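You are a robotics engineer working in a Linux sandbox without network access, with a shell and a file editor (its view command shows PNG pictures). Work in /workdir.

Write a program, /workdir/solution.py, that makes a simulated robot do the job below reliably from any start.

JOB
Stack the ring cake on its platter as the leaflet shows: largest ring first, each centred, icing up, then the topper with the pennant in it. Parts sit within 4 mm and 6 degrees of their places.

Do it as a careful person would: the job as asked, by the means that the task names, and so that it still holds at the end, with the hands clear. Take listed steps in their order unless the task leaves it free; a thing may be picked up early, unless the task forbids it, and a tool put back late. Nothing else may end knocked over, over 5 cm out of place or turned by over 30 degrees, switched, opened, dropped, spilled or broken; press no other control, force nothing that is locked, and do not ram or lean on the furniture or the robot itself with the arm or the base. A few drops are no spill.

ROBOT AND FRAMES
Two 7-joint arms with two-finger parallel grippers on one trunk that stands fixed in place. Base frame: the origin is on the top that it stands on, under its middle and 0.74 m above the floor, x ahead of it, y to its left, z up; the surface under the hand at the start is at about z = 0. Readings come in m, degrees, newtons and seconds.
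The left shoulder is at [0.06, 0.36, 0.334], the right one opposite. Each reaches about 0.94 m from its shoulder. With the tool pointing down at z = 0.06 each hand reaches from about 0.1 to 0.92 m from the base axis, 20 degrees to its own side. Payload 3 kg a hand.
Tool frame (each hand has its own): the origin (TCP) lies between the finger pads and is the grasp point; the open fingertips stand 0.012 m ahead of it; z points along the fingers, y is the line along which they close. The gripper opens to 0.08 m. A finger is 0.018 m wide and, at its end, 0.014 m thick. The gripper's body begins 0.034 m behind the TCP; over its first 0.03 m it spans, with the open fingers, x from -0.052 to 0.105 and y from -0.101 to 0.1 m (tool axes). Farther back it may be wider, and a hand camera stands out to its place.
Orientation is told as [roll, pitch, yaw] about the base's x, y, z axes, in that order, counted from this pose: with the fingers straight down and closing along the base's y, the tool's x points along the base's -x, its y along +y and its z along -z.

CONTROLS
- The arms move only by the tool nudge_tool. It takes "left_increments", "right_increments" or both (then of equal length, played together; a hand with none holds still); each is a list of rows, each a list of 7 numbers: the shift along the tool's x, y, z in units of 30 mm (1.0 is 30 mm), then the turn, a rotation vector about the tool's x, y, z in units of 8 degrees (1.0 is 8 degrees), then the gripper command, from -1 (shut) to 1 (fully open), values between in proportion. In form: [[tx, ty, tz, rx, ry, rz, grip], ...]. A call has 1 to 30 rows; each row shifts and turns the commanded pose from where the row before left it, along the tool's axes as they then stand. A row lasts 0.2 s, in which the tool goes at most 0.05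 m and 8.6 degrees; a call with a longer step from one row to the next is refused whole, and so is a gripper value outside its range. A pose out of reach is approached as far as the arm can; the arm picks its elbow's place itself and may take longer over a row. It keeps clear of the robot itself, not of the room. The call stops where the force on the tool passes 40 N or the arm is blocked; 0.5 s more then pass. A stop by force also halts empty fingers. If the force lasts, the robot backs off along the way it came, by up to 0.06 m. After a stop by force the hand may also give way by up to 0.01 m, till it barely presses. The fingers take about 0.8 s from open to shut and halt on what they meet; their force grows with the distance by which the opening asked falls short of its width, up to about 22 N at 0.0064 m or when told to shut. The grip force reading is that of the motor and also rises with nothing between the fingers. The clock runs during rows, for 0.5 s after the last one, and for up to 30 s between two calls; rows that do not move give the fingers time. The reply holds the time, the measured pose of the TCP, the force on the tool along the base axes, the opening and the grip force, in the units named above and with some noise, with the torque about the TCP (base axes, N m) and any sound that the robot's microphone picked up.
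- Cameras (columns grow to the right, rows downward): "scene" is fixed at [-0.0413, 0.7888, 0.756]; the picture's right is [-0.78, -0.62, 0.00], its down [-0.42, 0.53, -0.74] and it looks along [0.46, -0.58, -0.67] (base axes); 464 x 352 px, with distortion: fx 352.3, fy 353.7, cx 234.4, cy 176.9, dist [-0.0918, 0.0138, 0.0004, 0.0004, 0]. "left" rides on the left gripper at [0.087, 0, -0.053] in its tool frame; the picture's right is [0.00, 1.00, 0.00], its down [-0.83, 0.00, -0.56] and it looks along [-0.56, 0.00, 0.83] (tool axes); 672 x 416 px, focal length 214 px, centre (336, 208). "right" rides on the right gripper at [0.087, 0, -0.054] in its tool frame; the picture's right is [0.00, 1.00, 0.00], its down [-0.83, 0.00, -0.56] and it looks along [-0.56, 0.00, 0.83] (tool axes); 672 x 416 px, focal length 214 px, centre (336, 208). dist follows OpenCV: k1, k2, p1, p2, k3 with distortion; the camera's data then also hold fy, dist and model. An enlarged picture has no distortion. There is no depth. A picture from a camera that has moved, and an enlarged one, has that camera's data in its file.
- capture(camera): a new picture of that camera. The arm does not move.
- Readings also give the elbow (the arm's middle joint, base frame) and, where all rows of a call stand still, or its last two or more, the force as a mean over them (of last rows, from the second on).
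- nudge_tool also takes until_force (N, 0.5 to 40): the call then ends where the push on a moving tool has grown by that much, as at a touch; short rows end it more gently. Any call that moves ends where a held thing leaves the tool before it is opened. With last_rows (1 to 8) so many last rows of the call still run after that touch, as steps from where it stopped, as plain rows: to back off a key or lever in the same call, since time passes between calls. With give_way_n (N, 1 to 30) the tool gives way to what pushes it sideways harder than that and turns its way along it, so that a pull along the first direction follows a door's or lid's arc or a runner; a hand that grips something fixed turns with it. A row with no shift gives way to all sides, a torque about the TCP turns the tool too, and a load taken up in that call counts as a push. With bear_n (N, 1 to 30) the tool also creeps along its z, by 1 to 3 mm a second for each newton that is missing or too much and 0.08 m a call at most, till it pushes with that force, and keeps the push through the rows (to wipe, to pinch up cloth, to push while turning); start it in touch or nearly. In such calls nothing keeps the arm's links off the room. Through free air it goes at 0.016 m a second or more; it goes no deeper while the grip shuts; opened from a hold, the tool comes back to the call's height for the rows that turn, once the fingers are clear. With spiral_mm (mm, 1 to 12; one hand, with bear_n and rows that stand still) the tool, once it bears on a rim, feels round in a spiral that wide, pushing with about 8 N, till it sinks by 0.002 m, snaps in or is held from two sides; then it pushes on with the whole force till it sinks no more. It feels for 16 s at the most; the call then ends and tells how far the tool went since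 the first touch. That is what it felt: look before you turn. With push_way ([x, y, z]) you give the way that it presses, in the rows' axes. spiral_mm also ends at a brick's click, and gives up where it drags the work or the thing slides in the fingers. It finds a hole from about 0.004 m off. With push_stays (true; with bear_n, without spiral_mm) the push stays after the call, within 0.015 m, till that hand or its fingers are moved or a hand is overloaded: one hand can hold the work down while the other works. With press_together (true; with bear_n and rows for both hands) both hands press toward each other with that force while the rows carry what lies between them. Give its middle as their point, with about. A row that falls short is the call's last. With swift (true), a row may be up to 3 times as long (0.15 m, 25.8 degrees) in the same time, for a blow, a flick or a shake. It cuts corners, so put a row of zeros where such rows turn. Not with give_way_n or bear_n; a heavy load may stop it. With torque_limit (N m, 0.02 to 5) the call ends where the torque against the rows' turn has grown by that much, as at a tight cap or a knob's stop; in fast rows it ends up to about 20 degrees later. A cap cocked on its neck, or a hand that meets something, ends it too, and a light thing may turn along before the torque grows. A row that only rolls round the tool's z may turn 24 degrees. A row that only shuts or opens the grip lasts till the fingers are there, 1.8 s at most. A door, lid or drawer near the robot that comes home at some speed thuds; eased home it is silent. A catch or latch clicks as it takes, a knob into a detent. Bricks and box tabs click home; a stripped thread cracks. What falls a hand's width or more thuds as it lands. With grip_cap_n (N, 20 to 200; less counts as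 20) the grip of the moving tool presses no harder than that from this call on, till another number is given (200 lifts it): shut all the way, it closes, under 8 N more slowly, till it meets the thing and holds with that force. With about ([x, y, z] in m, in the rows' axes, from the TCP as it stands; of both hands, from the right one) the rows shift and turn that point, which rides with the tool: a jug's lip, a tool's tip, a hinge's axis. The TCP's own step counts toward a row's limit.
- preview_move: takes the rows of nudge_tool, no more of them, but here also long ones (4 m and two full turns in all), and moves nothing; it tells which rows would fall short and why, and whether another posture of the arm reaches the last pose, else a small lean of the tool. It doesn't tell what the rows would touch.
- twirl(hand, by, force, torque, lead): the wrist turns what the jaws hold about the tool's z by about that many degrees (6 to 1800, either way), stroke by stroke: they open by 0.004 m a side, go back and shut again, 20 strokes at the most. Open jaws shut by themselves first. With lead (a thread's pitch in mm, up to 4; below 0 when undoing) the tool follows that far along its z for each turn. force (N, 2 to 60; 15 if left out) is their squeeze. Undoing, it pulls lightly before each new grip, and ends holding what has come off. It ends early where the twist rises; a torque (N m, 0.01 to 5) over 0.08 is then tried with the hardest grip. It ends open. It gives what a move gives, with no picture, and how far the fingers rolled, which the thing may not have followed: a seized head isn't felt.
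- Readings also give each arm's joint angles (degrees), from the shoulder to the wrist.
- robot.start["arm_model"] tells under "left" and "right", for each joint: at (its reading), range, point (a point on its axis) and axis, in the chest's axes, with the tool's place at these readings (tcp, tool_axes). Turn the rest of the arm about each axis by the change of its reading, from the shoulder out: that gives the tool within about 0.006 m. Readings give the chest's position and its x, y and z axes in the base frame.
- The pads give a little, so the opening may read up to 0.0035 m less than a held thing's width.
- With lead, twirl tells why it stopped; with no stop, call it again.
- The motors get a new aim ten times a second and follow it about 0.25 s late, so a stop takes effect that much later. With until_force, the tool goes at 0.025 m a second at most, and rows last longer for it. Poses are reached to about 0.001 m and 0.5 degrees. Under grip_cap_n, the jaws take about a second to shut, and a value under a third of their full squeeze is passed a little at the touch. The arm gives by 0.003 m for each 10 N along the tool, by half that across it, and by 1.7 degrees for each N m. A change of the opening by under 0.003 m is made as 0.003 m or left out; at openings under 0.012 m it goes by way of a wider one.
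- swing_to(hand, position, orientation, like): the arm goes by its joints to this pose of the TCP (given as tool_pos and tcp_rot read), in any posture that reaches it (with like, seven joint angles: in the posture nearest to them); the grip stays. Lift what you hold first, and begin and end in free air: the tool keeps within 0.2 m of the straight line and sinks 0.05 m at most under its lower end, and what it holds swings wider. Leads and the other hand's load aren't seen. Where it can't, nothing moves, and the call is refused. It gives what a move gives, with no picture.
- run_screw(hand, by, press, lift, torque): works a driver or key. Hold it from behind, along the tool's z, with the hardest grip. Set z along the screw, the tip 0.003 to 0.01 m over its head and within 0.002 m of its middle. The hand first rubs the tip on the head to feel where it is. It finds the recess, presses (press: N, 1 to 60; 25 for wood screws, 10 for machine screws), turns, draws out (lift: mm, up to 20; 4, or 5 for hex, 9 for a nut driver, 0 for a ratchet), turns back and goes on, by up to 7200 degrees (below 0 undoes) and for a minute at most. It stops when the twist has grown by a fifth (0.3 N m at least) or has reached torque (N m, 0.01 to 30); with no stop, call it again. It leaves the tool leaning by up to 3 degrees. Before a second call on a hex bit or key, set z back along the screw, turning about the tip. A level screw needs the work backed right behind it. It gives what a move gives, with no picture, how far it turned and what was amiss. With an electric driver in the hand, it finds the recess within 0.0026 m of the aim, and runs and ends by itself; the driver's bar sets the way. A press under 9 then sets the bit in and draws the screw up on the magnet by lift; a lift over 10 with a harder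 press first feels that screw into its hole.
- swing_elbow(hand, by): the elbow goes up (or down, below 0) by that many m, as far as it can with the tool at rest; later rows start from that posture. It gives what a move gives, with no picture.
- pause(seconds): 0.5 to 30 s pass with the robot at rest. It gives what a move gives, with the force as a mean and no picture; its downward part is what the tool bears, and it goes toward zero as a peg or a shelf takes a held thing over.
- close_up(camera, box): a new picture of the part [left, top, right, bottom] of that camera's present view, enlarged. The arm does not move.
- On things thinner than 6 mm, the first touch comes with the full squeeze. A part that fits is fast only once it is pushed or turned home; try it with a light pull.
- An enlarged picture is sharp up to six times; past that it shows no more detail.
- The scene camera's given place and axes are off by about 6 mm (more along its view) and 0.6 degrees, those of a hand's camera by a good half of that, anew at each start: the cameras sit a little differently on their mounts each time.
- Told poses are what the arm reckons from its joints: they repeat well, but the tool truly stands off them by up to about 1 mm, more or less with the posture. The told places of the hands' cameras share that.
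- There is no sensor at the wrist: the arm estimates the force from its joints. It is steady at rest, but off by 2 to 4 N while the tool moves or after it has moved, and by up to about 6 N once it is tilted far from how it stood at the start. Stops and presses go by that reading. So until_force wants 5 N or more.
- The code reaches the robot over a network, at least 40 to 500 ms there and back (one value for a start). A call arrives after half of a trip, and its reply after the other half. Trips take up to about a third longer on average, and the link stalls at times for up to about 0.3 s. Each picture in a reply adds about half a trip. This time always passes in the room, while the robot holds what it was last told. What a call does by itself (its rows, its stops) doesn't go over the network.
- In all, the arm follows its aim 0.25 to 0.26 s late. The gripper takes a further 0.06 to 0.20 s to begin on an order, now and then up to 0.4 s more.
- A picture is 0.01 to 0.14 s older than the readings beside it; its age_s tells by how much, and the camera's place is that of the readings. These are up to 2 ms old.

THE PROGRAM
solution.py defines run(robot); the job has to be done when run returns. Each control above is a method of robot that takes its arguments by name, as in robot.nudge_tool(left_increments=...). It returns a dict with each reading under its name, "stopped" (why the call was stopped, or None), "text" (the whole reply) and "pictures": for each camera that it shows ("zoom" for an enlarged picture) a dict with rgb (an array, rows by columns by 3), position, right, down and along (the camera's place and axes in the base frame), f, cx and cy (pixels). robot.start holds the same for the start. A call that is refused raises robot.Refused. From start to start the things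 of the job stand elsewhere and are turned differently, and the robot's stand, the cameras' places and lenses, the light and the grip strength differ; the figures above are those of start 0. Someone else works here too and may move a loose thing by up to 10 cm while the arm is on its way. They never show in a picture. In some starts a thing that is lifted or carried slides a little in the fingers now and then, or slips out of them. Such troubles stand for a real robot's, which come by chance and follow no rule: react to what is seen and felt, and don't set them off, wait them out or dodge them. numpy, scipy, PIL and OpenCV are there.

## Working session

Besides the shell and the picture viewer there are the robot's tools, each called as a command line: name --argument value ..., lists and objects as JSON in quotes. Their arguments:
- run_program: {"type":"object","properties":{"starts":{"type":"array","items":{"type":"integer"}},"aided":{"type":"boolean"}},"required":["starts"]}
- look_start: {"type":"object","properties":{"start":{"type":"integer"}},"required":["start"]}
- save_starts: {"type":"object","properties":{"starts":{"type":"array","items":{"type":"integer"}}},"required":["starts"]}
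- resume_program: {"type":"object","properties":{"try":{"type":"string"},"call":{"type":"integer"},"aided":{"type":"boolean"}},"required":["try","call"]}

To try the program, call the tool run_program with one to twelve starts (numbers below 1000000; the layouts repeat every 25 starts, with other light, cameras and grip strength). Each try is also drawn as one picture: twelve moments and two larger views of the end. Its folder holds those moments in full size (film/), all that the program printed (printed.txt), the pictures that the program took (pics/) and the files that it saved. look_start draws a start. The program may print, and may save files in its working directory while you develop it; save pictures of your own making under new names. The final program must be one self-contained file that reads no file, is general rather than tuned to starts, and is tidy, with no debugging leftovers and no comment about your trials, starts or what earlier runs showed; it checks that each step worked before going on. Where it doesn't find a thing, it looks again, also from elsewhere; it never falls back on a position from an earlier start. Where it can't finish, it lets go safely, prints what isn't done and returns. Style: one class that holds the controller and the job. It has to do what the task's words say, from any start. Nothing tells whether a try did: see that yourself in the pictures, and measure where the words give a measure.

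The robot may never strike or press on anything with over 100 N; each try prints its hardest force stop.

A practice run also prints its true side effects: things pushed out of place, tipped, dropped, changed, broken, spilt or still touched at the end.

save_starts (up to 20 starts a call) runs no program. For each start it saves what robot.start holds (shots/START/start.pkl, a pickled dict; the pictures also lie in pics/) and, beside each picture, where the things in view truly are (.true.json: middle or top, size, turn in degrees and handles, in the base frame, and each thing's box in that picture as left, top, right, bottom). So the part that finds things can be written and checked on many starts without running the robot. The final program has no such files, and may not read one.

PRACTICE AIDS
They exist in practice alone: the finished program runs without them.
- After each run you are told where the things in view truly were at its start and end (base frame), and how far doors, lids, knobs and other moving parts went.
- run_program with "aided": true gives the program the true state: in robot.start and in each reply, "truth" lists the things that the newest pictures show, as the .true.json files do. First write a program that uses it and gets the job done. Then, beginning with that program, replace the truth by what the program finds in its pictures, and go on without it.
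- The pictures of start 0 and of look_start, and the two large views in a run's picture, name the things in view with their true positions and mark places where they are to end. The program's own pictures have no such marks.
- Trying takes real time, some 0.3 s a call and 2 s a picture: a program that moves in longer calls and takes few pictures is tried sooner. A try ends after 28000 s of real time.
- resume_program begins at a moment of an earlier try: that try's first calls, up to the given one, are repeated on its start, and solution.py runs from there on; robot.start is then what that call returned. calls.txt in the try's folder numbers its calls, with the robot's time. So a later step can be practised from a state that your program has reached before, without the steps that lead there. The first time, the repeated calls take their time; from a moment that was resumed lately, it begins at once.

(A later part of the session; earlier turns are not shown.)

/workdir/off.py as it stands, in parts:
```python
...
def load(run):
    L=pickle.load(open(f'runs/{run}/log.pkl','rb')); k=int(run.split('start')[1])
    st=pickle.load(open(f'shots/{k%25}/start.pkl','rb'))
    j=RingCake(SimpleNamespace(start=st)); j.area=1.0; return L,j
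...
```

View /workdir/runs/051_start200/film.png

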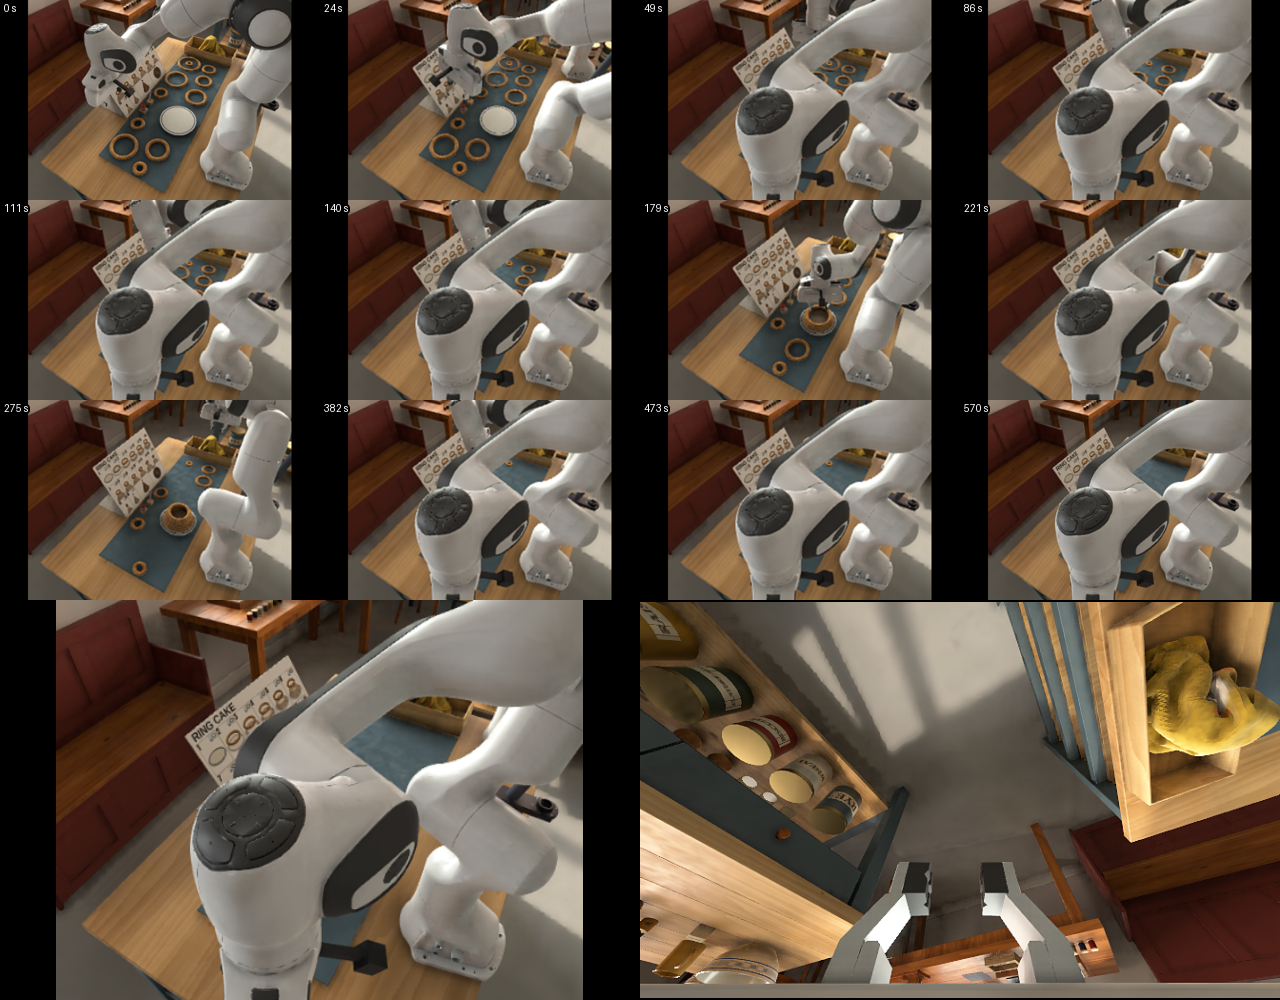

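```bash
cd /workdir; cat > t44.py <<'EOF'
import glob,json,sys,cv2,numpy as np
from job import *
ims=[]
for run in sys.argv[1:]:
    fs=sorted(glob.glob(f'runs/{run}/pics/*_right.png')); Y=.25
    for f in (fs[-2],fs[-1]):
        J=json.load(open(f[:-4]+'.json')); im=cv2.imread(f); c=np.array([.3,Y,.09])-J['position']; z=c@J['along']; u=np.array([c@J['right'],c@J['down']])/z*J['f']+[J['cx'],J['cy']]
        w=int(J['f']/z*.12); ims.append(cv2.resize(cv2.getRectSubPix(im,(2*w,2*w),tuple(map(float,u))),(330,330),interpolation=cv2.INTER_CUBIC))
    for f in sorted(glob.glob(f'runs/{run}/pics/*_zoom.png'))[-2:]:
        ims.append(cv2.resize(cv2.imread(f)[:,128:544],(330,330)))
cv2.imwrite('m1.png',np.vstack([np.hstack(ims[i:i+4]) for i in range(0,len(ims),4)]))
EOF
python t44.py 051_start200 051_start206; for d in runs/051_*; do echo $d $(grep -c . $d/calls.txt); done | tr '\n' ';'
```

```text
runs/051_start200 446;runs/051_start201 451;runs/051_start202 444;runs/051_start203 429;runs/051_start204 431;runs/051_start205 430;runs/051_start206 473;runs/051_start207 429;runs/051_start208 450;runs/051_start209 428;
```

View /workdir/m1.png

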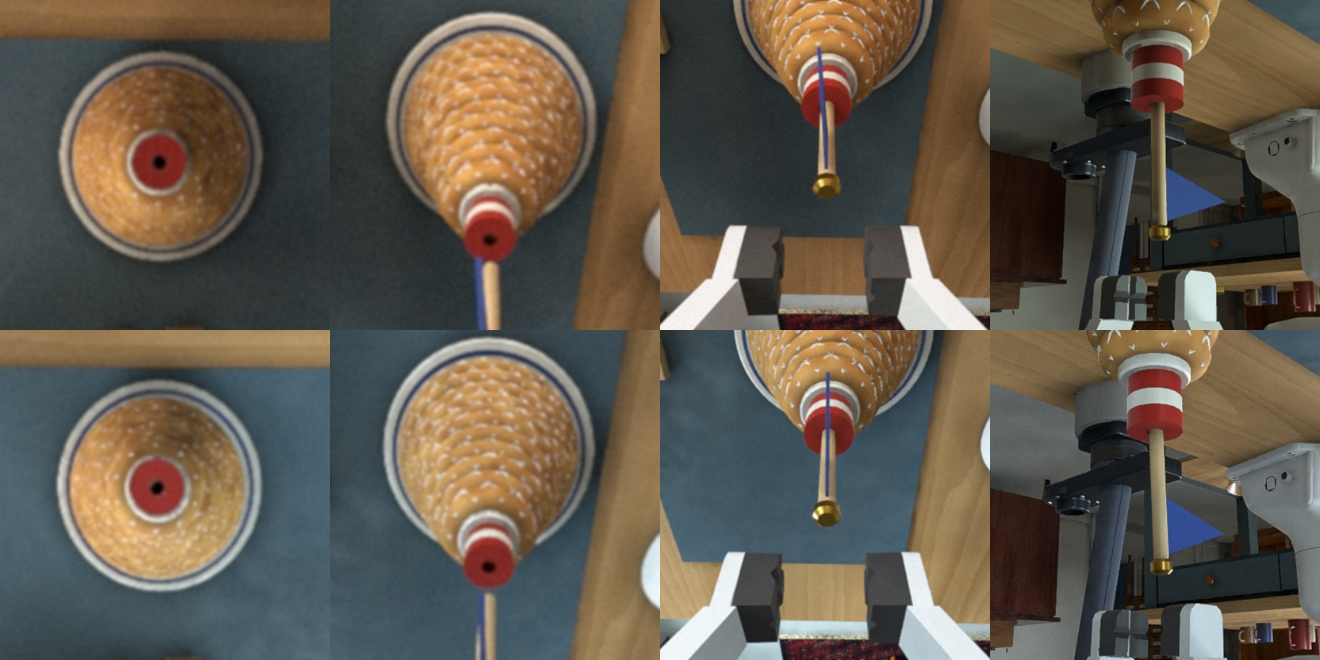

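```bash
cd /workdir; python t36.py 048 049 050 | head -13 | cut -d'|' -f1,3-; grep -h "sight\|check pennant" runs/050*/out.txt | grep "check pennant  " | cut -c1-80
```

```text
150 r 14 | e [-0.3 -0.   0.2]±[0.8 0.4 0.3] | pl [0.1 0.4]±[0.8 0.9] | end(hand) [-0.9  0.3]±[0.8 1. ] seen [-0.9  0.3]±[0.7 1. ]
140 r 14 | e [-0.1 -0.1  0.1]±[1.  0.5 0.4] | pl [0.2 0.4]±[0.8 1. ] | end(hand) [-0.9  0.4]±[0.4 0.7] seen [-0.9  0.4]±[0.4 0.8]
130 l 14 | e [ 0.3 -0.2  0.2]±[0.4 0.4 0.4] | pl [ 0.5 -0.2]±[0.2 0.6] | end(hand) [-0.7 -0.4]±[0.4 0.6] seen [-0.5 -0.3]±[0.4 0.6]
120 r 14 | e [ 0.1 -0.  -0. ]±[0.7 0.5 0.3] | pl [0.4 0.5]±[0.9 0.9] | end(hand) [-0.4  0.5]±[0.5 0.8] seen [-0.5  0.5]±[0.3 0.9]
110 l 14 | e [0.1 0.1 0. ]±[0.6 0.4 0.4] | pl [ 0.4 -0.2]±[0.3 0.5] | end(hand) [-0.2 -0.6]±[0.3 0.5] seen [-0.1 -0.5]±[0.3 0.4]
100 r 14 | e [-0.2 -0.   0.3]±[0.8 0.4 0.4] | pl [0.4 0.4]±[0.8 0.9] | end(hand) [-0.6  0.2]±[0.7 0.8] seen [-0.5  0.3]±[0.6 0.8]
90 r 14 | e [-0.1  0.   0.2]±[0.8 0.3 0.4] | pl [0.1 0.4]±[0.9 0.8] | end(hand) [-0.6  0.5]±[0.6 0.8] seen [-0.5  0.4]±[0.8 0.8]
80 r 14 | e [-0.4  0.1  0.1]±[0.6 0.4 0.4] | pl [0.1 0.4]±[0.9 1. ] | end(hand) [-0.2  0.5]±[0.8 0.9] seen [-0.3  0.4]±[0.9 0.8]
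70 l 14 | e [-0.2 -0.1  0.3]±[0.5 0.4 0.4] | pl [ 0.4 -0.2]±[0.4 0.4] | end(hand) [-0.3 -0.2]±[0.4 0.7] seen [-0.3 -0.1]±[0.4 0.5]
60 l 14 | e [-0.2 -0.1  0.2]±[0.6 0.3 0.3] | pl [ 0.4 -0.2]±[0.3 0.5] | end(hand) [-0.2 -0.3]±[0.6 0.6] seen [-0.2 -0.1]±[0.6 0.5]
50 r 13 | e [-0.1 -0.1  0. ]±[0.7 0.3 0.4] | pl [0.4 0.6]±[0.9 0.8] | end(hand) [-0.2  0.5]±[1.  0.7] seen [-0.1  0.5]±[0.9 0.7]
topper r 13 | e [-0.3  0.3 -0.2]±[0.9 1.1 0.6] | pl [-0.1  0.2]±[0.9 1. ] | end(hand) [-0.6  0.3]±[0.4 0.8] seen [-0.2  0.2]±[0.2 0.6]
 ** On entry to DLASCL parameter number  4 had an illegal value
   check pennant  0.5,0.1,0.3 true -18.0,8.5,147.0 3 1033.6
   check pennant  0.3,0.6,0.7 true 1.0,-2.5,146.0 4 859.0
   check pennant  -0.3,0.2,0.1 true 16.0,29.5,148.0 2 785.8
   check pennant  -0.2,-0.9,-0.2 true 17.0,29.5,147.0 3 876.4
   check pennant  0.3,0.4,0.2 true 0.0,-2.5,147.0 3 619.2
numpy/lib/_polynomial_impl.py:674: RuntimeWarning: invalid value encountered in divide
  lhs /= scale
Traceback (most recent call last):
  File "/workdir/t36.py", line 28, in <module>
    for a in (0,1): print(grp[0],'xy'[a],'slope of end error on d %.2f'%np.polyfit(d[:,a],t[:,a],1)[0],'corr %.2f'%np.corrcoef(d[:,a],t[:,a])[0,1], 'd range',d[:,a].min().round(1),d[:,a].max().round(1))
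                                                                        ~~~~~~~~~~^^^^^^^^^^^^^^^^^
numpy.linalg.LinAlgError: SVD did not converge in Linear Least Squares
```

```bash
cd /workdir; ls; cmp job.py solution.py && echo same; wc -l solution.py; sed -n 1,200p solution.py
```

```text
__pycache__
aid1.py
an11.py
an12.py
calls.py
col.py
crop.py
d0.pkl
dev.py
dev0.py
dev_v1.py
e.py
e1.py
ed.py
edit1.py
exp.py
exp2.py
exp3.py
exp4.py
exp5.py
fake.py
ik.py
job.py
job_old.py
job_v1.py
job_v2.py
job_v3.py
job_v4.py
job_v5.py
job_v6.py
job_v7.py
lay.py
m0.npy
m0.png
m1.png
meas.py
meas2.py
mon.py
mont.py
off.py
pics
pv.py
rel.py
rep.sh
runs
shots
slips.py
slots
solution.py
solution_fallback.py
start0
stub.py
stub_resume.py
t1.py
t10.py
t11.py
t12.py
t13.py
t14.py
t15.py
t16.py
t17.py
t18.py
t19.py
t2.py
t20.py
t21.py
t22.py
t23.py
t24.py
t25.py
t26.py
t27.py
t28.py
t29.py
t3.py
t30.py
t31.py
t32.py
t33.py
t34.py
t35.py
t36.py
t37.py
t38.py
t39.pkl
t39.py
t4.py
t40.py
t41.py
t42.py
t43.py
t44.py
t5.py
t6.py
t7.py
t8.py
t9.py
vis.py
vw.py
same
1252 solution.py
"""Stacks a ring cake on its platter and crowns it with the topper and the pennant.

Things are found in the hands' cameras by their colours and measured by their outlines. Large rings are carried on
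fingers spread in the hole, small ones in a light pinch. Each part is checked in its place before the next is taken.
Lengths are in m; a ring is named by its diameter in mm. A part's frame lies on its axis, where it bears on its seat.
"""
from itertools import product
from types import SimpleNamespace

import cv2
import numpy as np
from scipy.spatial.transform import Rotation

UP = np.array([0.0, 0.0, 1.0])
FINGERS_DOWN = np.diag([-1.0, 1.0, -1.0])
HANDS = ("right", "left")
SIDE = {"right": -1, "left": 1}
OTHER = {"right": "left", "left": "right"}
CAMERA = np.array([0.087, 0.0, -0.053])  # in the tool's frame
TIP_AHEAD = 0.012
FINGER_HALF = 0.009
FINGER_THICK = 0.01345
SWING_HEIGHT = 0.32
SIGHT_BIAS = 0.0008  # seen at a slant, the seat seems this much farther from the camera than it is

BOARD_HEIGHT = 0.005
RINGS = tuple(range(150, 40, -10))
PARTS = (*RINGS, "topper", "pennant")
WIDEST_ACROSS = 70  # the largest ring that fits between the fingers
OVER_CAKE = 0.06  # a part nearer than this to the platter's axis is on or over the cake
RING_HEIGHT = 0.013
RING_WALL = 0.0168
PLATTER_HEIGHT = 0.020
TOPPER_HEIGHT = 0.031
PEG_LENGTH = 0.010
SOCKET_DEPTH = 0.026
TOPPER_RADIUS = 0.0119
FLANGE_RADIUS = 0.016
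STICK_RADIUS = 0.003
KNOB = np.array([0.0, 0.0, 0.082])
FLAG_TIP = np.array([0.0, -0.041, 0.0645])

# Colour contrasts, as weights on the logarithms of red, green and blue.
WARM = np.array([1.0, 0.0, -1.0])
RED = np.array([1.0, -1.0, 0.0])
BLUE = np.array([0.0, 1.0, -1.0])
LIGHT = np.full(3, 1 / 3)
ANY = np.zeros(3)
BOARD_COLOUR = np.array([0.0, 0.20, 0.26])


def frame(position, rotation=None):
    """A pose as a 4 x 4 matrix."""
    pose = np.eye(4)
    pose[:3, 3] = position
    if rotation is not None:
        pose[:3, :3] = rotation
    return pose


def turn(vector):
    """The rotation matrix of a rotation vector."""
    return Rotation.from_rotvec(vector).as_matrix()


def facing(yaw, pitch=0.0):
    """A hand's rotation for a yaw and a pitch in degrees; a positive pitch raises its camera."""
    return Rotation.from_euler("yz", [pitch, yaw], degrees=True).as_matrix() @ FINGERS_DOWN


def raised(pose, height):
    """A pose moved straight up."""
    return frame(height * UP) @ pose


def upright(pose):
    """Tells whether a thing stands, rather than lies."""
    return pose[2, 2] > 0.8


def sideways(pose):
    """Tells whether a hand's fingers point to the side, rather than down."""
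    return pose[2, 2] > -0.7


def between(before, after):
    """The shift and the rotation vector that lead from one pose to another, in the axes of the first."""
    change = np.linalg.inv(before) @ after
    return change[:3, 3], Rotation.from_matrix(change[:3, :3]).as_rotvec()


def waypoints(path, step):
    """Fills a path with poses that are one row's shift and turn apart at the most."""
    poses = path[:1]
    for before, after in zip(path, path[1:]):
        shift, spin = between(before, after)
        count = int(np.ceil(max(np.linalg.norm(shift) / step, np.degrees(np.linalg.norm(spin)) / 8.3) - 1e-6))
        poses += [before @ frame(part * shift, turn(part * spin)) for part in np.linspace(0, 1, count + 1)[1:]]
    return poses


def place_points(pose, points):
    """Brings points from the frame of a pose into the outer frame."""
    return points @ pose[:3, :3].T + pose[:3, 3]


def circle(radius, height, count):
    """Points on a level circle round the origin."""
    angle = np.linspace(0, 2 * np.pi, count, endpoint=False)
    return np.c_[radius * np.cos(angle), radius * np.sin(angle), np.full(count, height)]


def unit(vectors):
    """Vectors scaled to the length 1."""
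    return vectors / np.maximum(np.linalg.norm(vectors, axis=-1, keepdims=True), 1e-12)


def longest_run(flags):
    """The first and last index of the longest stretch of true values."""
    changes = np.flatnonzero(np.diff(np.r_[0, flags, 0, 1, 0].astype(int))).reshape(-1, 2)
    return changes[np.diff(changes).argmax()] - [0, 1]


def rim_edge(eye, radius, height, count, side=0):
    """A level circle seen from `eye`: its points and outward normals; with `side`, its near (1) or far (-1) part."""
    points = circle(radius, height, count)
    facing_eye = np.sum(unit(points - height * UP) * unit(eye - points), axis=1)
    points = points[{0: facing_eye < 2, 1: facing_eye > 0.25, -1: facing_eye < -0.02}[side]]
    return points, unit(np.cross(points - eye, np.cross(UP, points)))


def side_edges(eye, radius, heights):
    """The two sides of an upright cylinder seen from `eye`."""
    toward, distance = unit(eye * [1, 1, 0]), np.hypot(*eye[:2])
    if distance < 3 * radius:
        return np.zeros((0, 3)), np.zeros((0, 3))
    aside = np.cross(UP, toward) * np.sqrt(1 - (radius / distance) ** 2)
    normals = np.repeat(toward * radius / distance + [aside, -aside], len(heights), axis=0)
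    return radius * normals + np.outer(np.tile(heights, 2), UP), normals


def foot_edge(eye, radius):
    """The rounded lower end of an upright stick seen from `eye`."""
    ray = unit(radius * UP - eye)
    across = unit(np.cross(ray, UP))
    normals = circle(1, 0, 32)[:, :2] @ [across, np.cross(ray, across)]
    normals = normals[normals[:, 2] < -0.05]
    return radius * (UP + normals), normals


def flag_edges(eye):
    """The two free sides of the pennant's flag seen from `eye`."""
    roots = np.repeat([[0, -0.003, 0.052], [0, -0.003, 0.0775]], 30, axis=0)
    points = roots + np.tile(np.linspace(0.1, 0.85, 30), 2)[:, None] * (FLAG_TIP - roots)
    normals = unit(np.cross(points - eye, FLAG_TIP - roots))
    return points, normals * np.sign(normals[:, 2:] * (roots - FLAG_TIP)[:, 2:])


def mid_radius(size):
    """The radius of the middle of a ring's wall; `size` is the ring's diameter in mm."""
    return size / 2000 - RING_WALL / 2


def ring_edges(eye, size):
    """The inner and outer outline of a ring, whose wall is a rectangle with rounded corners in section."""
    middle = mid_radius(size) + 0.00025
    outward = np.tile(circle(1, 0, max(48, size * 2 // 3)), (2, 1))
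    sight = np.c_[outward @ eye - middle, np.full(len(outward), eye[2] - RING_HEIGHT / 2)]
    sides, spread = np.repeat([1, -1], len(outward) // 2), np.pi / 2
    for _ in range(3):
        angle = np.arctan2(sight[:, 1], sight[:, 0]) + sides * spread
        normal = np.c_[np.cos(angle), np.sin(angle)]
        corner = np.where(normal[:, 1:] > 0, 0.0055, 0.004)
        section = np.sign(normal) * ([RING_WALL / 2 - 0.00025, RING_HEIGHT / 2] - corner) + corner * normal
        spread = np.arccos(np.minimum(np.sum(section * normal, axis=1) / np.linalg.norm(sight, axis=1), 1))
    section += [middle, RING_HEIGHT / 2]
    return section[:, :1] * outward + section[:, 1:] * UP, normal[:, :1] * outward + normal[:, 1:] * UP


def fences(board):
    """Points that mark off the leaflet behind the board and the trug, with what is in it, at the board's right end."""
    (near, right), (far, left) = board
    leaflet = [[far + 0.013 + z / 2, (left + right) / 2 + y, z, 0]
               for y in np.arange(-0.225, 0.23, 0.015) for z in np.arange(0, 0.27, 0.015)]
    section = ((0.01, 0.02), (0.01, 0.035), (0.01, 0.05), (0.01, 0.065), (0.03, 0.07), (0.06, 0.08), (0.09, 0.085))
    trug = [[x, right - out, z, 0] for x in np.arange(near - 0.015, far + 0.03, 0.015) for out, z in section]
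    return np.array(leaflet + trug)


class RingCake:
    """The controller of both arms, what they know of the table, and the job."""

    def __init__(self, robot):
        self.robot = robot
        self.readings = robot.start
        chest = np.array(robot.start["chest position"])
        self.shoulder = {h: chest + robot.start["arm_model"][h]["point"][0] for h in HANDS}
        self.aim = {h: self.tool(h) for h in HANDS}  # the commanded poses
        self.opening = {h: 0.08 for h in HANDS}  # the commanded openings
        self.held = {h: None for h in HANDS}  # the load's name and its pose in the tool's frame
```

```bash
cd /workdir; sed -n 200,560p solution.py
```

```text
        self.held = {h: None for h in HANDS}  # the load's name and its pose in the tool's frame
        self.working = set(HANDS)  # the hands that are not parked
        self.hand = HANDS[0]  # the hand that was last sent somewhere
        self.mount = {h: np.eye(4) for h in HANDS}  # corrections of the cameras' poses
        self.cast = {h: np.zeros(3, np.float32) for h in HANDS}  # corrections of their colours
        self.camera = {h: self.view(h, robot.start["pictures"][h]) for h in HANDS}
        self.board = None  # two opposite corners
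        self.area = None  # the points of the ground grid on which things may lie
        self.fixtures = np.zeros((0, 4))
        self.things = {}  # the poses in which things were last seen
        self.home = {}  # and those in which they were first seen
        self.stack = []  # the parts that are on the platter
        self.done = 0  # how many of them were found in their places
        self.upset = False  # whether the last attempt may have disturbed the part beneath
        self.undermined = False  # whether the top ring lacks a sound bed
        self.icing_up = True  # whether it shows its icing

    # ------------------------------------------------------------------ controller

    def tool(self, hand):
        """A hand's measured pose."""
        rotation = Rotation.from_euler("xyz", self.readings[hand + "_tcp_rot"], degrees=True)
        return frame(self.readings[hand + "_tool_pos"], rotation.as_matrix() @ FINGERS_DOWN)

    def nudge(self, hand, rows, **options):
        """Plays rows with one hand and returns why they were stopped, if they were."""
        self.readings = self.robot.nudge_tool(**{hand + "_increments": rows}, **options)
        return self.readings["stopped"]

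    def move(self, hand, path, step=0.04, settle=1, **options):
        """Moves a hand through a list of poses. Fails if it meets something, falls short or loses its load."""
        for _ in range(12):
            poses = waypoints([self.aim[hand], *path], step)
            poses += poses[-1:] * settle
            rows = [np.r_[shift / 0.03, np.degrees(spin) / 8, self.opening[hand] / 0.04 - 1].tolist()
                    for shift, spin in map(between, poses, poses[1:31])]
            stopped = self.nudge(hand, rows, **options) if rows else None
            self.aim[hand], path = poses[len(rows)], poses[len(rows) + 1:]
            if stopped or np.linalg.norm((self.tool(hand) - self.aim[hand])[:3, 3]) > 0.004:
                self.aim[hand] = self.tool(hand)
                if "left the tool" not in str(stopped) or not self.feels_hold(hand):
                    return False
                nearest = np.linalg.norm((poses - self.aim[hand]) * [0.3, 0.3, 0.3, 1], axis=(1, 2)).argmin()
                path = poses[nearest + 1:] or poses[-1:]
            elif not path:
                return True
        return False

    def set_opening(self, hand, width):
        """Drives the fingers to an opening and returns their measured opening and force."""
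        self.opening[hand] = width
        if self.nudge(hand, [[0.0] * 6 + [float(width / 0.04 - 1)]] * 2):
            self.aim[hand] = self.tool(hand)
        return self.readings[hand + "_gripper_width"], self.readings[hand + "_gripper_force"]

    def feels_hold(self, hand):
        """Tells whether something keeps the fingers from closing or from spreading."""
        for _ in range(3):
            width, force = self.readings[hand + "_gripper_width"], self.readings[hand + "_gripper_force"]
            if (force > 0.35 and width > 0.004) or self.opening[hand] - width > 0.0006:
                return True
            self.readings = self.robot.pause(seconds=0.5)
        return False

    def posture(self, hand, pose):
        """How far the wrist is from the shoulder, across the tool and in all, and the angle of the last joint."""
        axis = pose[:3, 2]
        flange = pose[:3, 3] - 0.207 * axis - self.shoulder[hand]
        outward = pose[:3, :3].T @ flange
        across = np.hypot(*outward[:2]) - 0.088
        roll = (SIDE[hand] * np.degrees(np.arctan2(-outward[1], -outward[0])) + 225) % 360 - 225
        return across, np.hypot(across, outward[2]), roll

    def ease(self, hand, pose):
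        """Rates how well an arm reaches a pose: 1 with room to spare, below 0 not at all."""
        if sideways(pose):
            outward = (pose[:3, 3] - self.shoulder[hand]) * [1, 1, 0]
            aligned = unit(pose[:3, 2] * [1, 1, 0]) @ unit(turn(-0.9 * SIDE[hand] * UP) @ outward)
            return min((aligned - 0.95) / 0.05, (np.linalg.norm(outward) - 0.5) / 0.05, -2 * pose[2, 0])
        across, span, roll = self.posture(hand, pose)
        apart = np.hypot(*(pose[:3, 3] - 0.207 * pose[:3, 2] - self.shoulder[OTHER[hand]])[:2])
        near = min(across - 0.195, span - 0.222, apart - 0.235) / 0.03
        return min(near, (0.709 - span) / 0.06, (roll + 180) / 70, (95 - roll) / 50, 1.0)

    # ------------------------------------------------------------------ room

    def shape(self, name):
        """Balls (x, y, z, radius) that fill a thing, in the thing's frame."""
        if name in RINGS:
            parts = [(circle(mid_radius(name), RING_HEIGHT / 2, name // 3), RING_WALL / 2)]
        elif name == "platter":
            parts = [(circle(radius, -0.01, count), 0.01) for radius, count in ((0.08, 60), (0.05, 20), (0.02, 8))]
        elif name == "topper":
            parts = [(circle(0.011, 0.003, 10), 0.005), (np.outer([0.001, 0.012, 0.022], UP), 0.012)]
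        else:
            flag = [[0, -out, z] for z in (0.058, 0.065, 0.072) for out in np.arange(0.006, 0.04, 0.006)]
            parts = [(np.outer(np.arange(0.004, 0.082, 0.004), UP), 0.0045), (np.array(flag), 0.004)]
        return np.vstack([np.c_[points, np.full(len(points), radius)] for points, radius in parts])

    def obstacles(self, *ignored):
        """Balls that fill all that is known to stand on the table, but for the ignored things."""
        balls = [self.fixtures]
        for name, pose in self.things.items():
            if name not in ignored:
                shape = self.shape(name)
                balls.append(np.c_[place_points(pose, shape[:, :3]), shape[:, 3]])
        return np.vstack(balls)

    def hand_boxes(self, opening, load=None):
        """The centres and half sizes of boxes that fill the hand and its load, in the tool's frame."""
        spans = [(-0.02, 0.02, -0.102, 0.102, -0.11, -0.034), (-0.055, 0.03, -0.018, 0.018, -0.11, -0.05),
                 (0.02, 0.118, -0.016, 0.016, -0.1, -0.048), (-0.05, 0.05, -0.05, 0.093, -0.3, -0.11)]
        for side in (1, -1):
            for half, thick, back, front in ((0.009, 0.014, -0.008, TIP_AHEAD), (0.0105, 0.021, -0.02, -0.008),
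                                             (0.0105, 0.026, -0.034, -0.02)):
                spans.append((-half, half, *sorted((side * opening / 2, side * (opening / 2 + thick))), back, front))
        spans = np.array(spans)
        centres, halves = (spans[:, ::2] + spans[:, 1::2]) / 2, (spans[:, 1::2] - spans[:, ::2]) / 2
        if load:
            shape = self.shape(load[0])[::2]
            centres = np.vstack([centres, place_points(load[1], shape[:, :3])])
            halves = np.vstack([halves, 0.8 * np.repeat(shape[:, 3:], 3, axis=1)])
        return centres, halves

    def clearance(self, pose, boxes, balls):
        """The smallest gap between the boxes of a hand in a pose and the balls, up to 0.05 m."""
        local = (balls[:, :3] - pose[:3, 3]) @ pose[:3, :3]
        near = (np.abs(local[:, :2]).max(1) < 0.18) & (local[:, 2] < 0.14)
        outside = np.abs(local[near, None] - boxes[0]) - boxes[1]
        gaps = np.linalg.norm(np.maximum(outside, 0), axis=2) + np.minimum(outside.max(2), 0) - balls[near, 3:]
        return gaps.min(initial=0.05)

    def travel(self, hand, goal):
        """Brings a hand to a pose, once the other one is out of the way."""
        if OTHER[hand] in self.working and not self.park(OTHER[hand]):
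            return False
        self.working.add(hand)
        self.hand = hand
        return self.swing(hand, goal)

    def swing(self, hand, goal):
        """Brings a hand to a pose by its joints, high above everything."""
        start, above = (raised(pose, max(0, SWING_HEIGHT + 0.1 * sideways(pose) - pose[2, 3]))
                        for pose in (self.aim[hand], goal))
        self.move(hand, [start], step=0.048, settle=0)
        if self.aim[hand][2, 3] < start[2, 3] - 0.04:
            return False
        flange = above[:3, 3] - 0.207 * above[:3, 2] - self.shoulder[hand]
        wrist = (100, 60, -140) if sideways(goal) else (0, 60, self.posture(hand, above)[2])
        like = np.r_[-SIDE[hand] * np.degrees(np.arctan2(flange[1], flange[0])), 0, 0, 120, wrist]
        angles = Rotation.from_matrix(above[:3, :3] @ FINGERS_DOWN).as_euler("xyz", degrees=True)
        try:
            self.readings = self.robot.swing_to(hand=hand, position=above[:3, 3].tolist(),
                                                orientation=angles.tolist(), like=like.tolist())
        except self.robot.Refused:
            return not sideways(goal) and self.cross(hand, goal)
        self.aim[hand] = self.tool(hand) if self.readings["stopped"] else above
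        return not self.readings["stopped"] and self.move(hand, [goal], step=0.048)

    def cross(self, hand, goal):
        """Brings a hand to a pose by a low arc that keeps it and its load clear of all things."""
        start, load, base = self.aim[hand], self.held[hand], self.shoulder[hand]
        ends = np.array([start[:3, 3], goal[:3, 3]]) - base
        swing = np.radians(SIDE[hand] * (self.posture(hand, goal)[2] - self.posture(hand, start)[2]))
        swing += np.diff(np.arctan2(ends[:, 1], ends[:, 0]))[0]
        lean = Rotation.from_matrix((turn(swing * UP) @ start[:3, :3]).T @ goal[:3, :3]).as_rotvec()
        step = 0.028 if load else 0.04
        count = int(max(np.linalg.norm((ends[1] - ends[0])[:2]) / step,
                        np.degrees(np.hypot(swing, np.linalg.norm(lean))) / 7.5)) + 1
        nearest = min(0.34, *np.hypot(ends[:, 0], ends[:, 1]))
        boxes = self.hand_boxes(self.opening[hand], load)
        balls = self.obstacles(load and load[0])
        margin, floor = (0.016, 0.028) if load else (0.025, 0.05)
        path = []
        for part in np.linspace(0, 1, count + 1):
            point = ends[0] + part * (ends[1] - ends[0])
            point[:2] *= max(1, nearest / np.hypot(*point[:2]))
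            pose = frame(base + point, turn(part * swing * UP) @ start[:3, :3] @ turn(part * lean))
            if load:
                pose[2, 3] = min(start[2, 3], goal[2, 3])
            lowest = (place_points(pose, boxes[0])[:, 2] - boxes[1] @ np.abs(pose[2, :3])).min()
            pose[2, 3] += max(0, BOARD_HEIGHT + floor - lowest)
            while self.clearance(pose, boxes, balls) < margin and pose[2, 3] < 0.4:
                pose[2, 3] += 0.005
            path.append(pose)
        heights = np.array([pose[2, 3] for pose in path])
        heights = np.max([heights, np.r_[heights[1:], 0], np.r_[0, heights[:-1]]], axis=0)
        heights = np.minimum(np.maximum.accumulate(heights), np.maximum.accumulate(heights[::-1])[::-1])
        for pose, height in zip(path, heights):
            pose[2, 3] = height
        return self.move(hand, path + [goal], step=0.04 if load else 0.048)

    def park(self, hand):
        """Puts a hand out of the way, beside its shoulder."""
        parked = self.swing(hand, frame(self.shoulder[hand] + [0.13, 0.35 * SIDE[hand], 0.02], facing(30 * SIDE[hand])))
        if parked:
            self.working.discard(hand)
        return parked

    def look_down(self, hand, spot, height):
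        """Brings a camera, that of `hand` if it can, over a spot, facing down, and takes a picture."""
        balls, rotations = self.obstacles(), [facing(yaw, 20) for yaw in range(0, 360, 15)]
        over = [frame(np.r_[spot[:2], height] - rotation @ CAMERA, rotation) for rotation in rotations]
        for hand in (hand, OTHER[hand]):
            boxes, roll = self.hand_boxes(self.opening[hand]), self.posture(hand, self.aim[hand])[2]
            poses = [pose for pose in over if self.ease(hand, pose) > 0 and self.clearance(pose, boxes, balls) > 0.025]
            poses.sort(key=lambda pose: abs(self.posture(hand, pose)[2] - roll) / 180 - self.ease(hand, pose))
            if poses and not self.held[hand] and self.travel(hand, poses[0]):
                return self.look(hand)
        return None

    # ------------------------------------------------------------------ vision

    def view(self, hand, picture):
        """A picture, as logarithms of its colours, with the camera's corrected pose."""
        axes = Rotation.from_matrix(np.c_[picture["right"], picture["down"], picture["along"]]).as_matrix()
        return SimpleNamespace(hand=hand, tool=self.tool(hand), opening=self.readings[hand + "_gripper_width"],
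                               eye=frame(picture["position"], axes) @ self.mount[hand],
                               f=picture["f"], centre=np.array([picture["cx"], picture["cy"]]) - 0.5,
                               colour=np.log(np.asarray(picture["rgb"], np.float32) + 8))

    def look(self, hand, point=None, zoom=1.0):
        """Takes a picture with a hand's camera, enlarged round a point if one is given."""
        if point is None:
            return self.view(hand, self.robot.capture(camera=hand)["pictures"][hand])
        camera = self.camera[hand]
        size = np.array(camera.colour.shape[1::-1])
        pixel = self.project(camera, place_points(camera.tool @ np.linalg.inv(self.tool(hand)), point))
        half = size / zoom / 2
        pixel = np.clip(np.nan_to_num(pixel), half, size - half)
        box = [*(pixel - half).tolist(), *(pixel + half).tolist()]
        return self.view(hand, self.robot.close_up(camera=hand, box=box)["pictures"]["zoom"])

    def project(self, view, points):
        """The pixels at which points appear; NaN for those behind the camera."""
        local = (points - view.eye[:3, 3]) @ view.eye[:3, :3]
        return view.centre + view.f * local[..., :2] / np.where(local[..., 2:] > 0.02, local[..., 2:], np.nan)

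    def sample(self, view, points):
        """The colours seen at a table of points, freed of the camera's colour cast; NaN outside the picture."""
        if not points.size:
            return points
        pixels = np.nan_to_num(self.project(view, points), nan=-9).clip(-9, 9000).astype(np.float32)
        return cv2.remap(view.colour, pixels, None, cv2.INTER_LINEAR, borderValue=(np.nan,) * 3) - self.cast[view.hand]

    def outline(self, name, pose, eye):
        """A thing's edges seen from `eye`, in its own frame: points, normals, and the contrast that falls across."""
        eye = place_points(np.linalg.inv(pose), eye)
        if name in self.stack and name in RINGS:
            points, normals = ring_edges(eye, name)
            inner = np.hypot(points[:, 0], points[:, 1]) < mid_radius(name)
            parts = [(points[inner], normals[inner], WARM if name > 130 else LIGHT)]
        elif name in RINGS:
            parts = [(*ring_edges(eye, name), WARM)]
        elif name == "platter":
            parts = [(*rim_edge(eye, 0.0795, 0, 120), LIGHT), (*rim_edge(eye, 0.083, 0, 120), -LIGHT)]
        elif name == "topper":
            side = -1 if eye[2] > TOPPER_HEIGHT else 1
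            parts = [(*rim_edge(eye, TOPPER_RADIUS, TOPPER_HEIGHT, 48, side), -side * RED),
                     (*rim_edge(eye, TOPPER_RADIUS, 0.0231, 48, 1), RED),
                     (*rim_edge(eye, TOPPER_RADIUS, 0.0159, 48, 1), -RED),
                     (*rim_edge(eye, TOPPER_RADIUS, 0.0071, 48, 1), RED),
                     (*side_edges(eye, TOPPER_RADIUS, np.r_[0.009:0.0151:0.001, 0.024:0.0301:0.001]), RED)]
            if unit(eye - TOPPER_HEIGHT * UP)[2] > 0.2:
                parts.append((*rim_edge(eye, 0.00345, TOPPER_HEIGHT, 32), -LIGHT))
            if unit(eye)[2] < -0.8:
                parts = [(*rim_edge(eye, FLANGE_RADIUS, 0, 48), -LIGHT)]
        else:
            grips = [np.linalg.inv(load[1])[2, 3] for load in self.held.values() if load and load[0] == name]
            bare = grips or not upright(pose)
            top = 0.014 if grips and unit(eye[:2])[1] < -0.9 else min([0.071, *grips]) - 0.019
            parts = [(*side_edges(eye, STICK_RADIUS, np.arange(0.003 if bare else 0.029, top, 0.001)), ANY),
                     (*side_edges(eye, 0.0045, KNOB[2] + np.linspace(-0.001, 0.001, 5)), WARM)]
            if bare:
                parts.append((*foot_edge(eye, STICK_RADIUS), ANY))
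            if bare and not grips:
                parts.append((*flag_edges(eye), -BLUE))
        return [np.vstack([np.broadcast_to(part[column], part[0].shape) for part in parts]) for column in range(3)]

    def hidden(self, view, points, balls):
        """Tells which points lie behind one of the balls or behind a finger of the hand that looks."""
        rays = points - view.eye[:3, 3]
        length = np.linalg.norm(rays, axis=1, keepdims=True)
        centres = balls[:, :3] - view.eye[:3, 3]
        along = rays / length @ centres.T
        behind = (np.sum(centres ** 2, axis=1) - along ** 2 < balls[:, 3] ** 2) & (along < length - balls[:, 3])
        centres, halves = (part[4:] for part in self.hand_boxes(view.opening))
        centres = centres - place_points(np.linalg.inv(view.tool), view.eye[:3, 3])
        rays = (rays @ view.tool[:3, :3])[:, None] + 1e-9
        middle, half = centres / rays, np.abs(halves / rays)
        return behind.any(1) | ((middle - half).max(2) < np.minimum((middle + half).min(2), 1)).any(1)

    def edges(self, view, name, pose, reach, balls):
        """Searches across a thing's expected outline.

        Returns the outline's visible points, their normals, the offsets of the edges found (NaN where
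        there is none) and the size of a pixel there.
        """
        points, normals, contrast = self.outline(name, pose, view.eye[:3, 3])
        points, normals = place_points(pose, points), normals @ pose[:3, :3].T
        pixel = 1e-4 / np.linalg.norm(self.project(view, points + 1e-4 * normals) - self.project(view, points), axis=1)
        step = np.maximum(np.nan_to_num(pixel) / 2, reach / 16)
        ticks = np.arange(-21, 22)
        colours = self.sample(view, points[:, None] + (step[:, None] * ticks)[..., None] * normals[:, None])
        visible = np.isfinite(colours[:, 16:27]).all((1, 2)) & ~self.hidden(view, points, balls)
        points, normals, contrast, pixel, step, colours = (
            array[visible] for array in (points, normals, contrast, pixel, step, colours))
        inside = (colours[:, :-10] + colours[:, 2:-8]) / 2
        change = np.nan_to_num(inside - (colours[:, 8:-2] + colours[:, 10:]) / 2)
        signed = contrast.any(1, keepdims=True)
        strength = np.where(signed, np.einsum("pkc,pc->pk", change, contrast), np.linalg.norm(change, axis=2))
        if name in RINGS or name == "pennant":
            golden = (inside @ WARM > (0.3 if name in RINGS else 0.15)) & (inside @ RED < 0.6)
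            strength *= golden | (contrast @ BLUE < 0)[:, None]
        distance = np.abs(ticks[5:-5]) * step[:, None] / np.maximum(reach, 2 * pixel)[:, None]
        best = np.argmax(strength * (1 - 0.3 * distance ** 2) * (distance <= 1), axis=1)
        rows = np.arange(len(best))
        window = np.exp(np.nan_to_num(colours[rows[:, None], best[:, None] + np.arange(11)]))
        fall = -np.diff(np.einsum("pkc,pc->pk", window, np.where(signed, contrast, change[rows, best])), axis=1)
        fall = np.maximum(fall - 0.4 * fall.max(1, keepdims=True), 0) + 1e-9
        offsets = (ticks[best] + fall @ np.arange(0.5, 10) / fall.sum(1)) * step
        return points, normals, np.where(strength[rows, best] > 0.25, offsets, np.nan), pixel

    def fit(self, views, guesses, reach=0.01, camera_error=(0.0005, 0.002)):
        """Refines the poses of things, and of the cameras on their mounts, by the edges in the views.

        `guesses` gives each thing's pose and its spread (level, height, tilt). Returns the poses, the
        share of each outline that was found, and the corrections of the two cameras.
        """
        spread = [[level, level, height, tilt, tilt, tilt] for _, (level, height, tilt) in guesses.values()]
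        spread = np.r_[np.ravel(spread), np.tile(np.repeat(camera_error, 3), 2)]
        state, poses, share = np.zeros(len(spread)), {}, {}
        for reach in (reach, reach, reach / 2, 0.003, 0.002, 0.001, None):
            steps = [frame(part[:3], turn(part[3:])) for part in state.reshape(-1, 6)]
            for (name, (pose, _)), change in zip(guesses.items(), state.reshape(-1, 6)):
                poses[name] = frame(pose[:3, 3] + change[:3], turn(pose[:3, :3] @ change[3:]) @ pose[:3, :3])
            if reach is None:
                return poses, share, dict(zip(HANDS, steps[-2:]))
            slopes, misses, tolerances = [], [], []
            for index, name in enumerate(guesses):
                balls, found = self.screens(name, poses), []
                for view in views:
                    camera = len(guesses) + HANDS.index(view.hand)
                    eye = view.eye @ steps[camera]
                    points, normals, offsets, pixel = self.edges(SimpleNamespace(**{**vars(view), "eye": eye}),
                                                                 name, poses[name], reach, balls)
                    found.append(np.abs(offsets) < np.maximum(pixel, 0.0008))
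                    slope = np.zeros((len(points), len(steps), 2, 3))
                    slope[:, index, 0], slope[:, camera, 0] = normals, -normals @ eye[:3, :3]
                    slope[:, index, 1] = np.cross(points - poses[name][:3, 3], normals) @ poses[name][:3, :3]
                    slope[:, camera, 1] = -np.cross(points - eye[:3, 3], normals) @ eye[:3, :3]
                    noise, seen = np.hypot(pixel, 0.0004), np.isfinite(offsets)
                    slopes.append((slope.reshape(-1, len(spread)) * spread / noise[:, None])[seen])
                    misses.append((offsets / noise)[seen])
                    tolerances.append((np.maximum(reach / 4, pixel / 2) / noise)[seen])
                found = np.concatenate(found)
                share[name] = found.sum() / max(len(found), 30)
            slopes, misses, tolerances = np.vstack(slopes), np.concatenate(misses), np.concatenate(tolerances)
            change = np.zeros(len(spread))
            for _ in range(5):
                weighted = slopes.T / (1 + ((misses - slopes @ change) / tolerances) ** 2)
```

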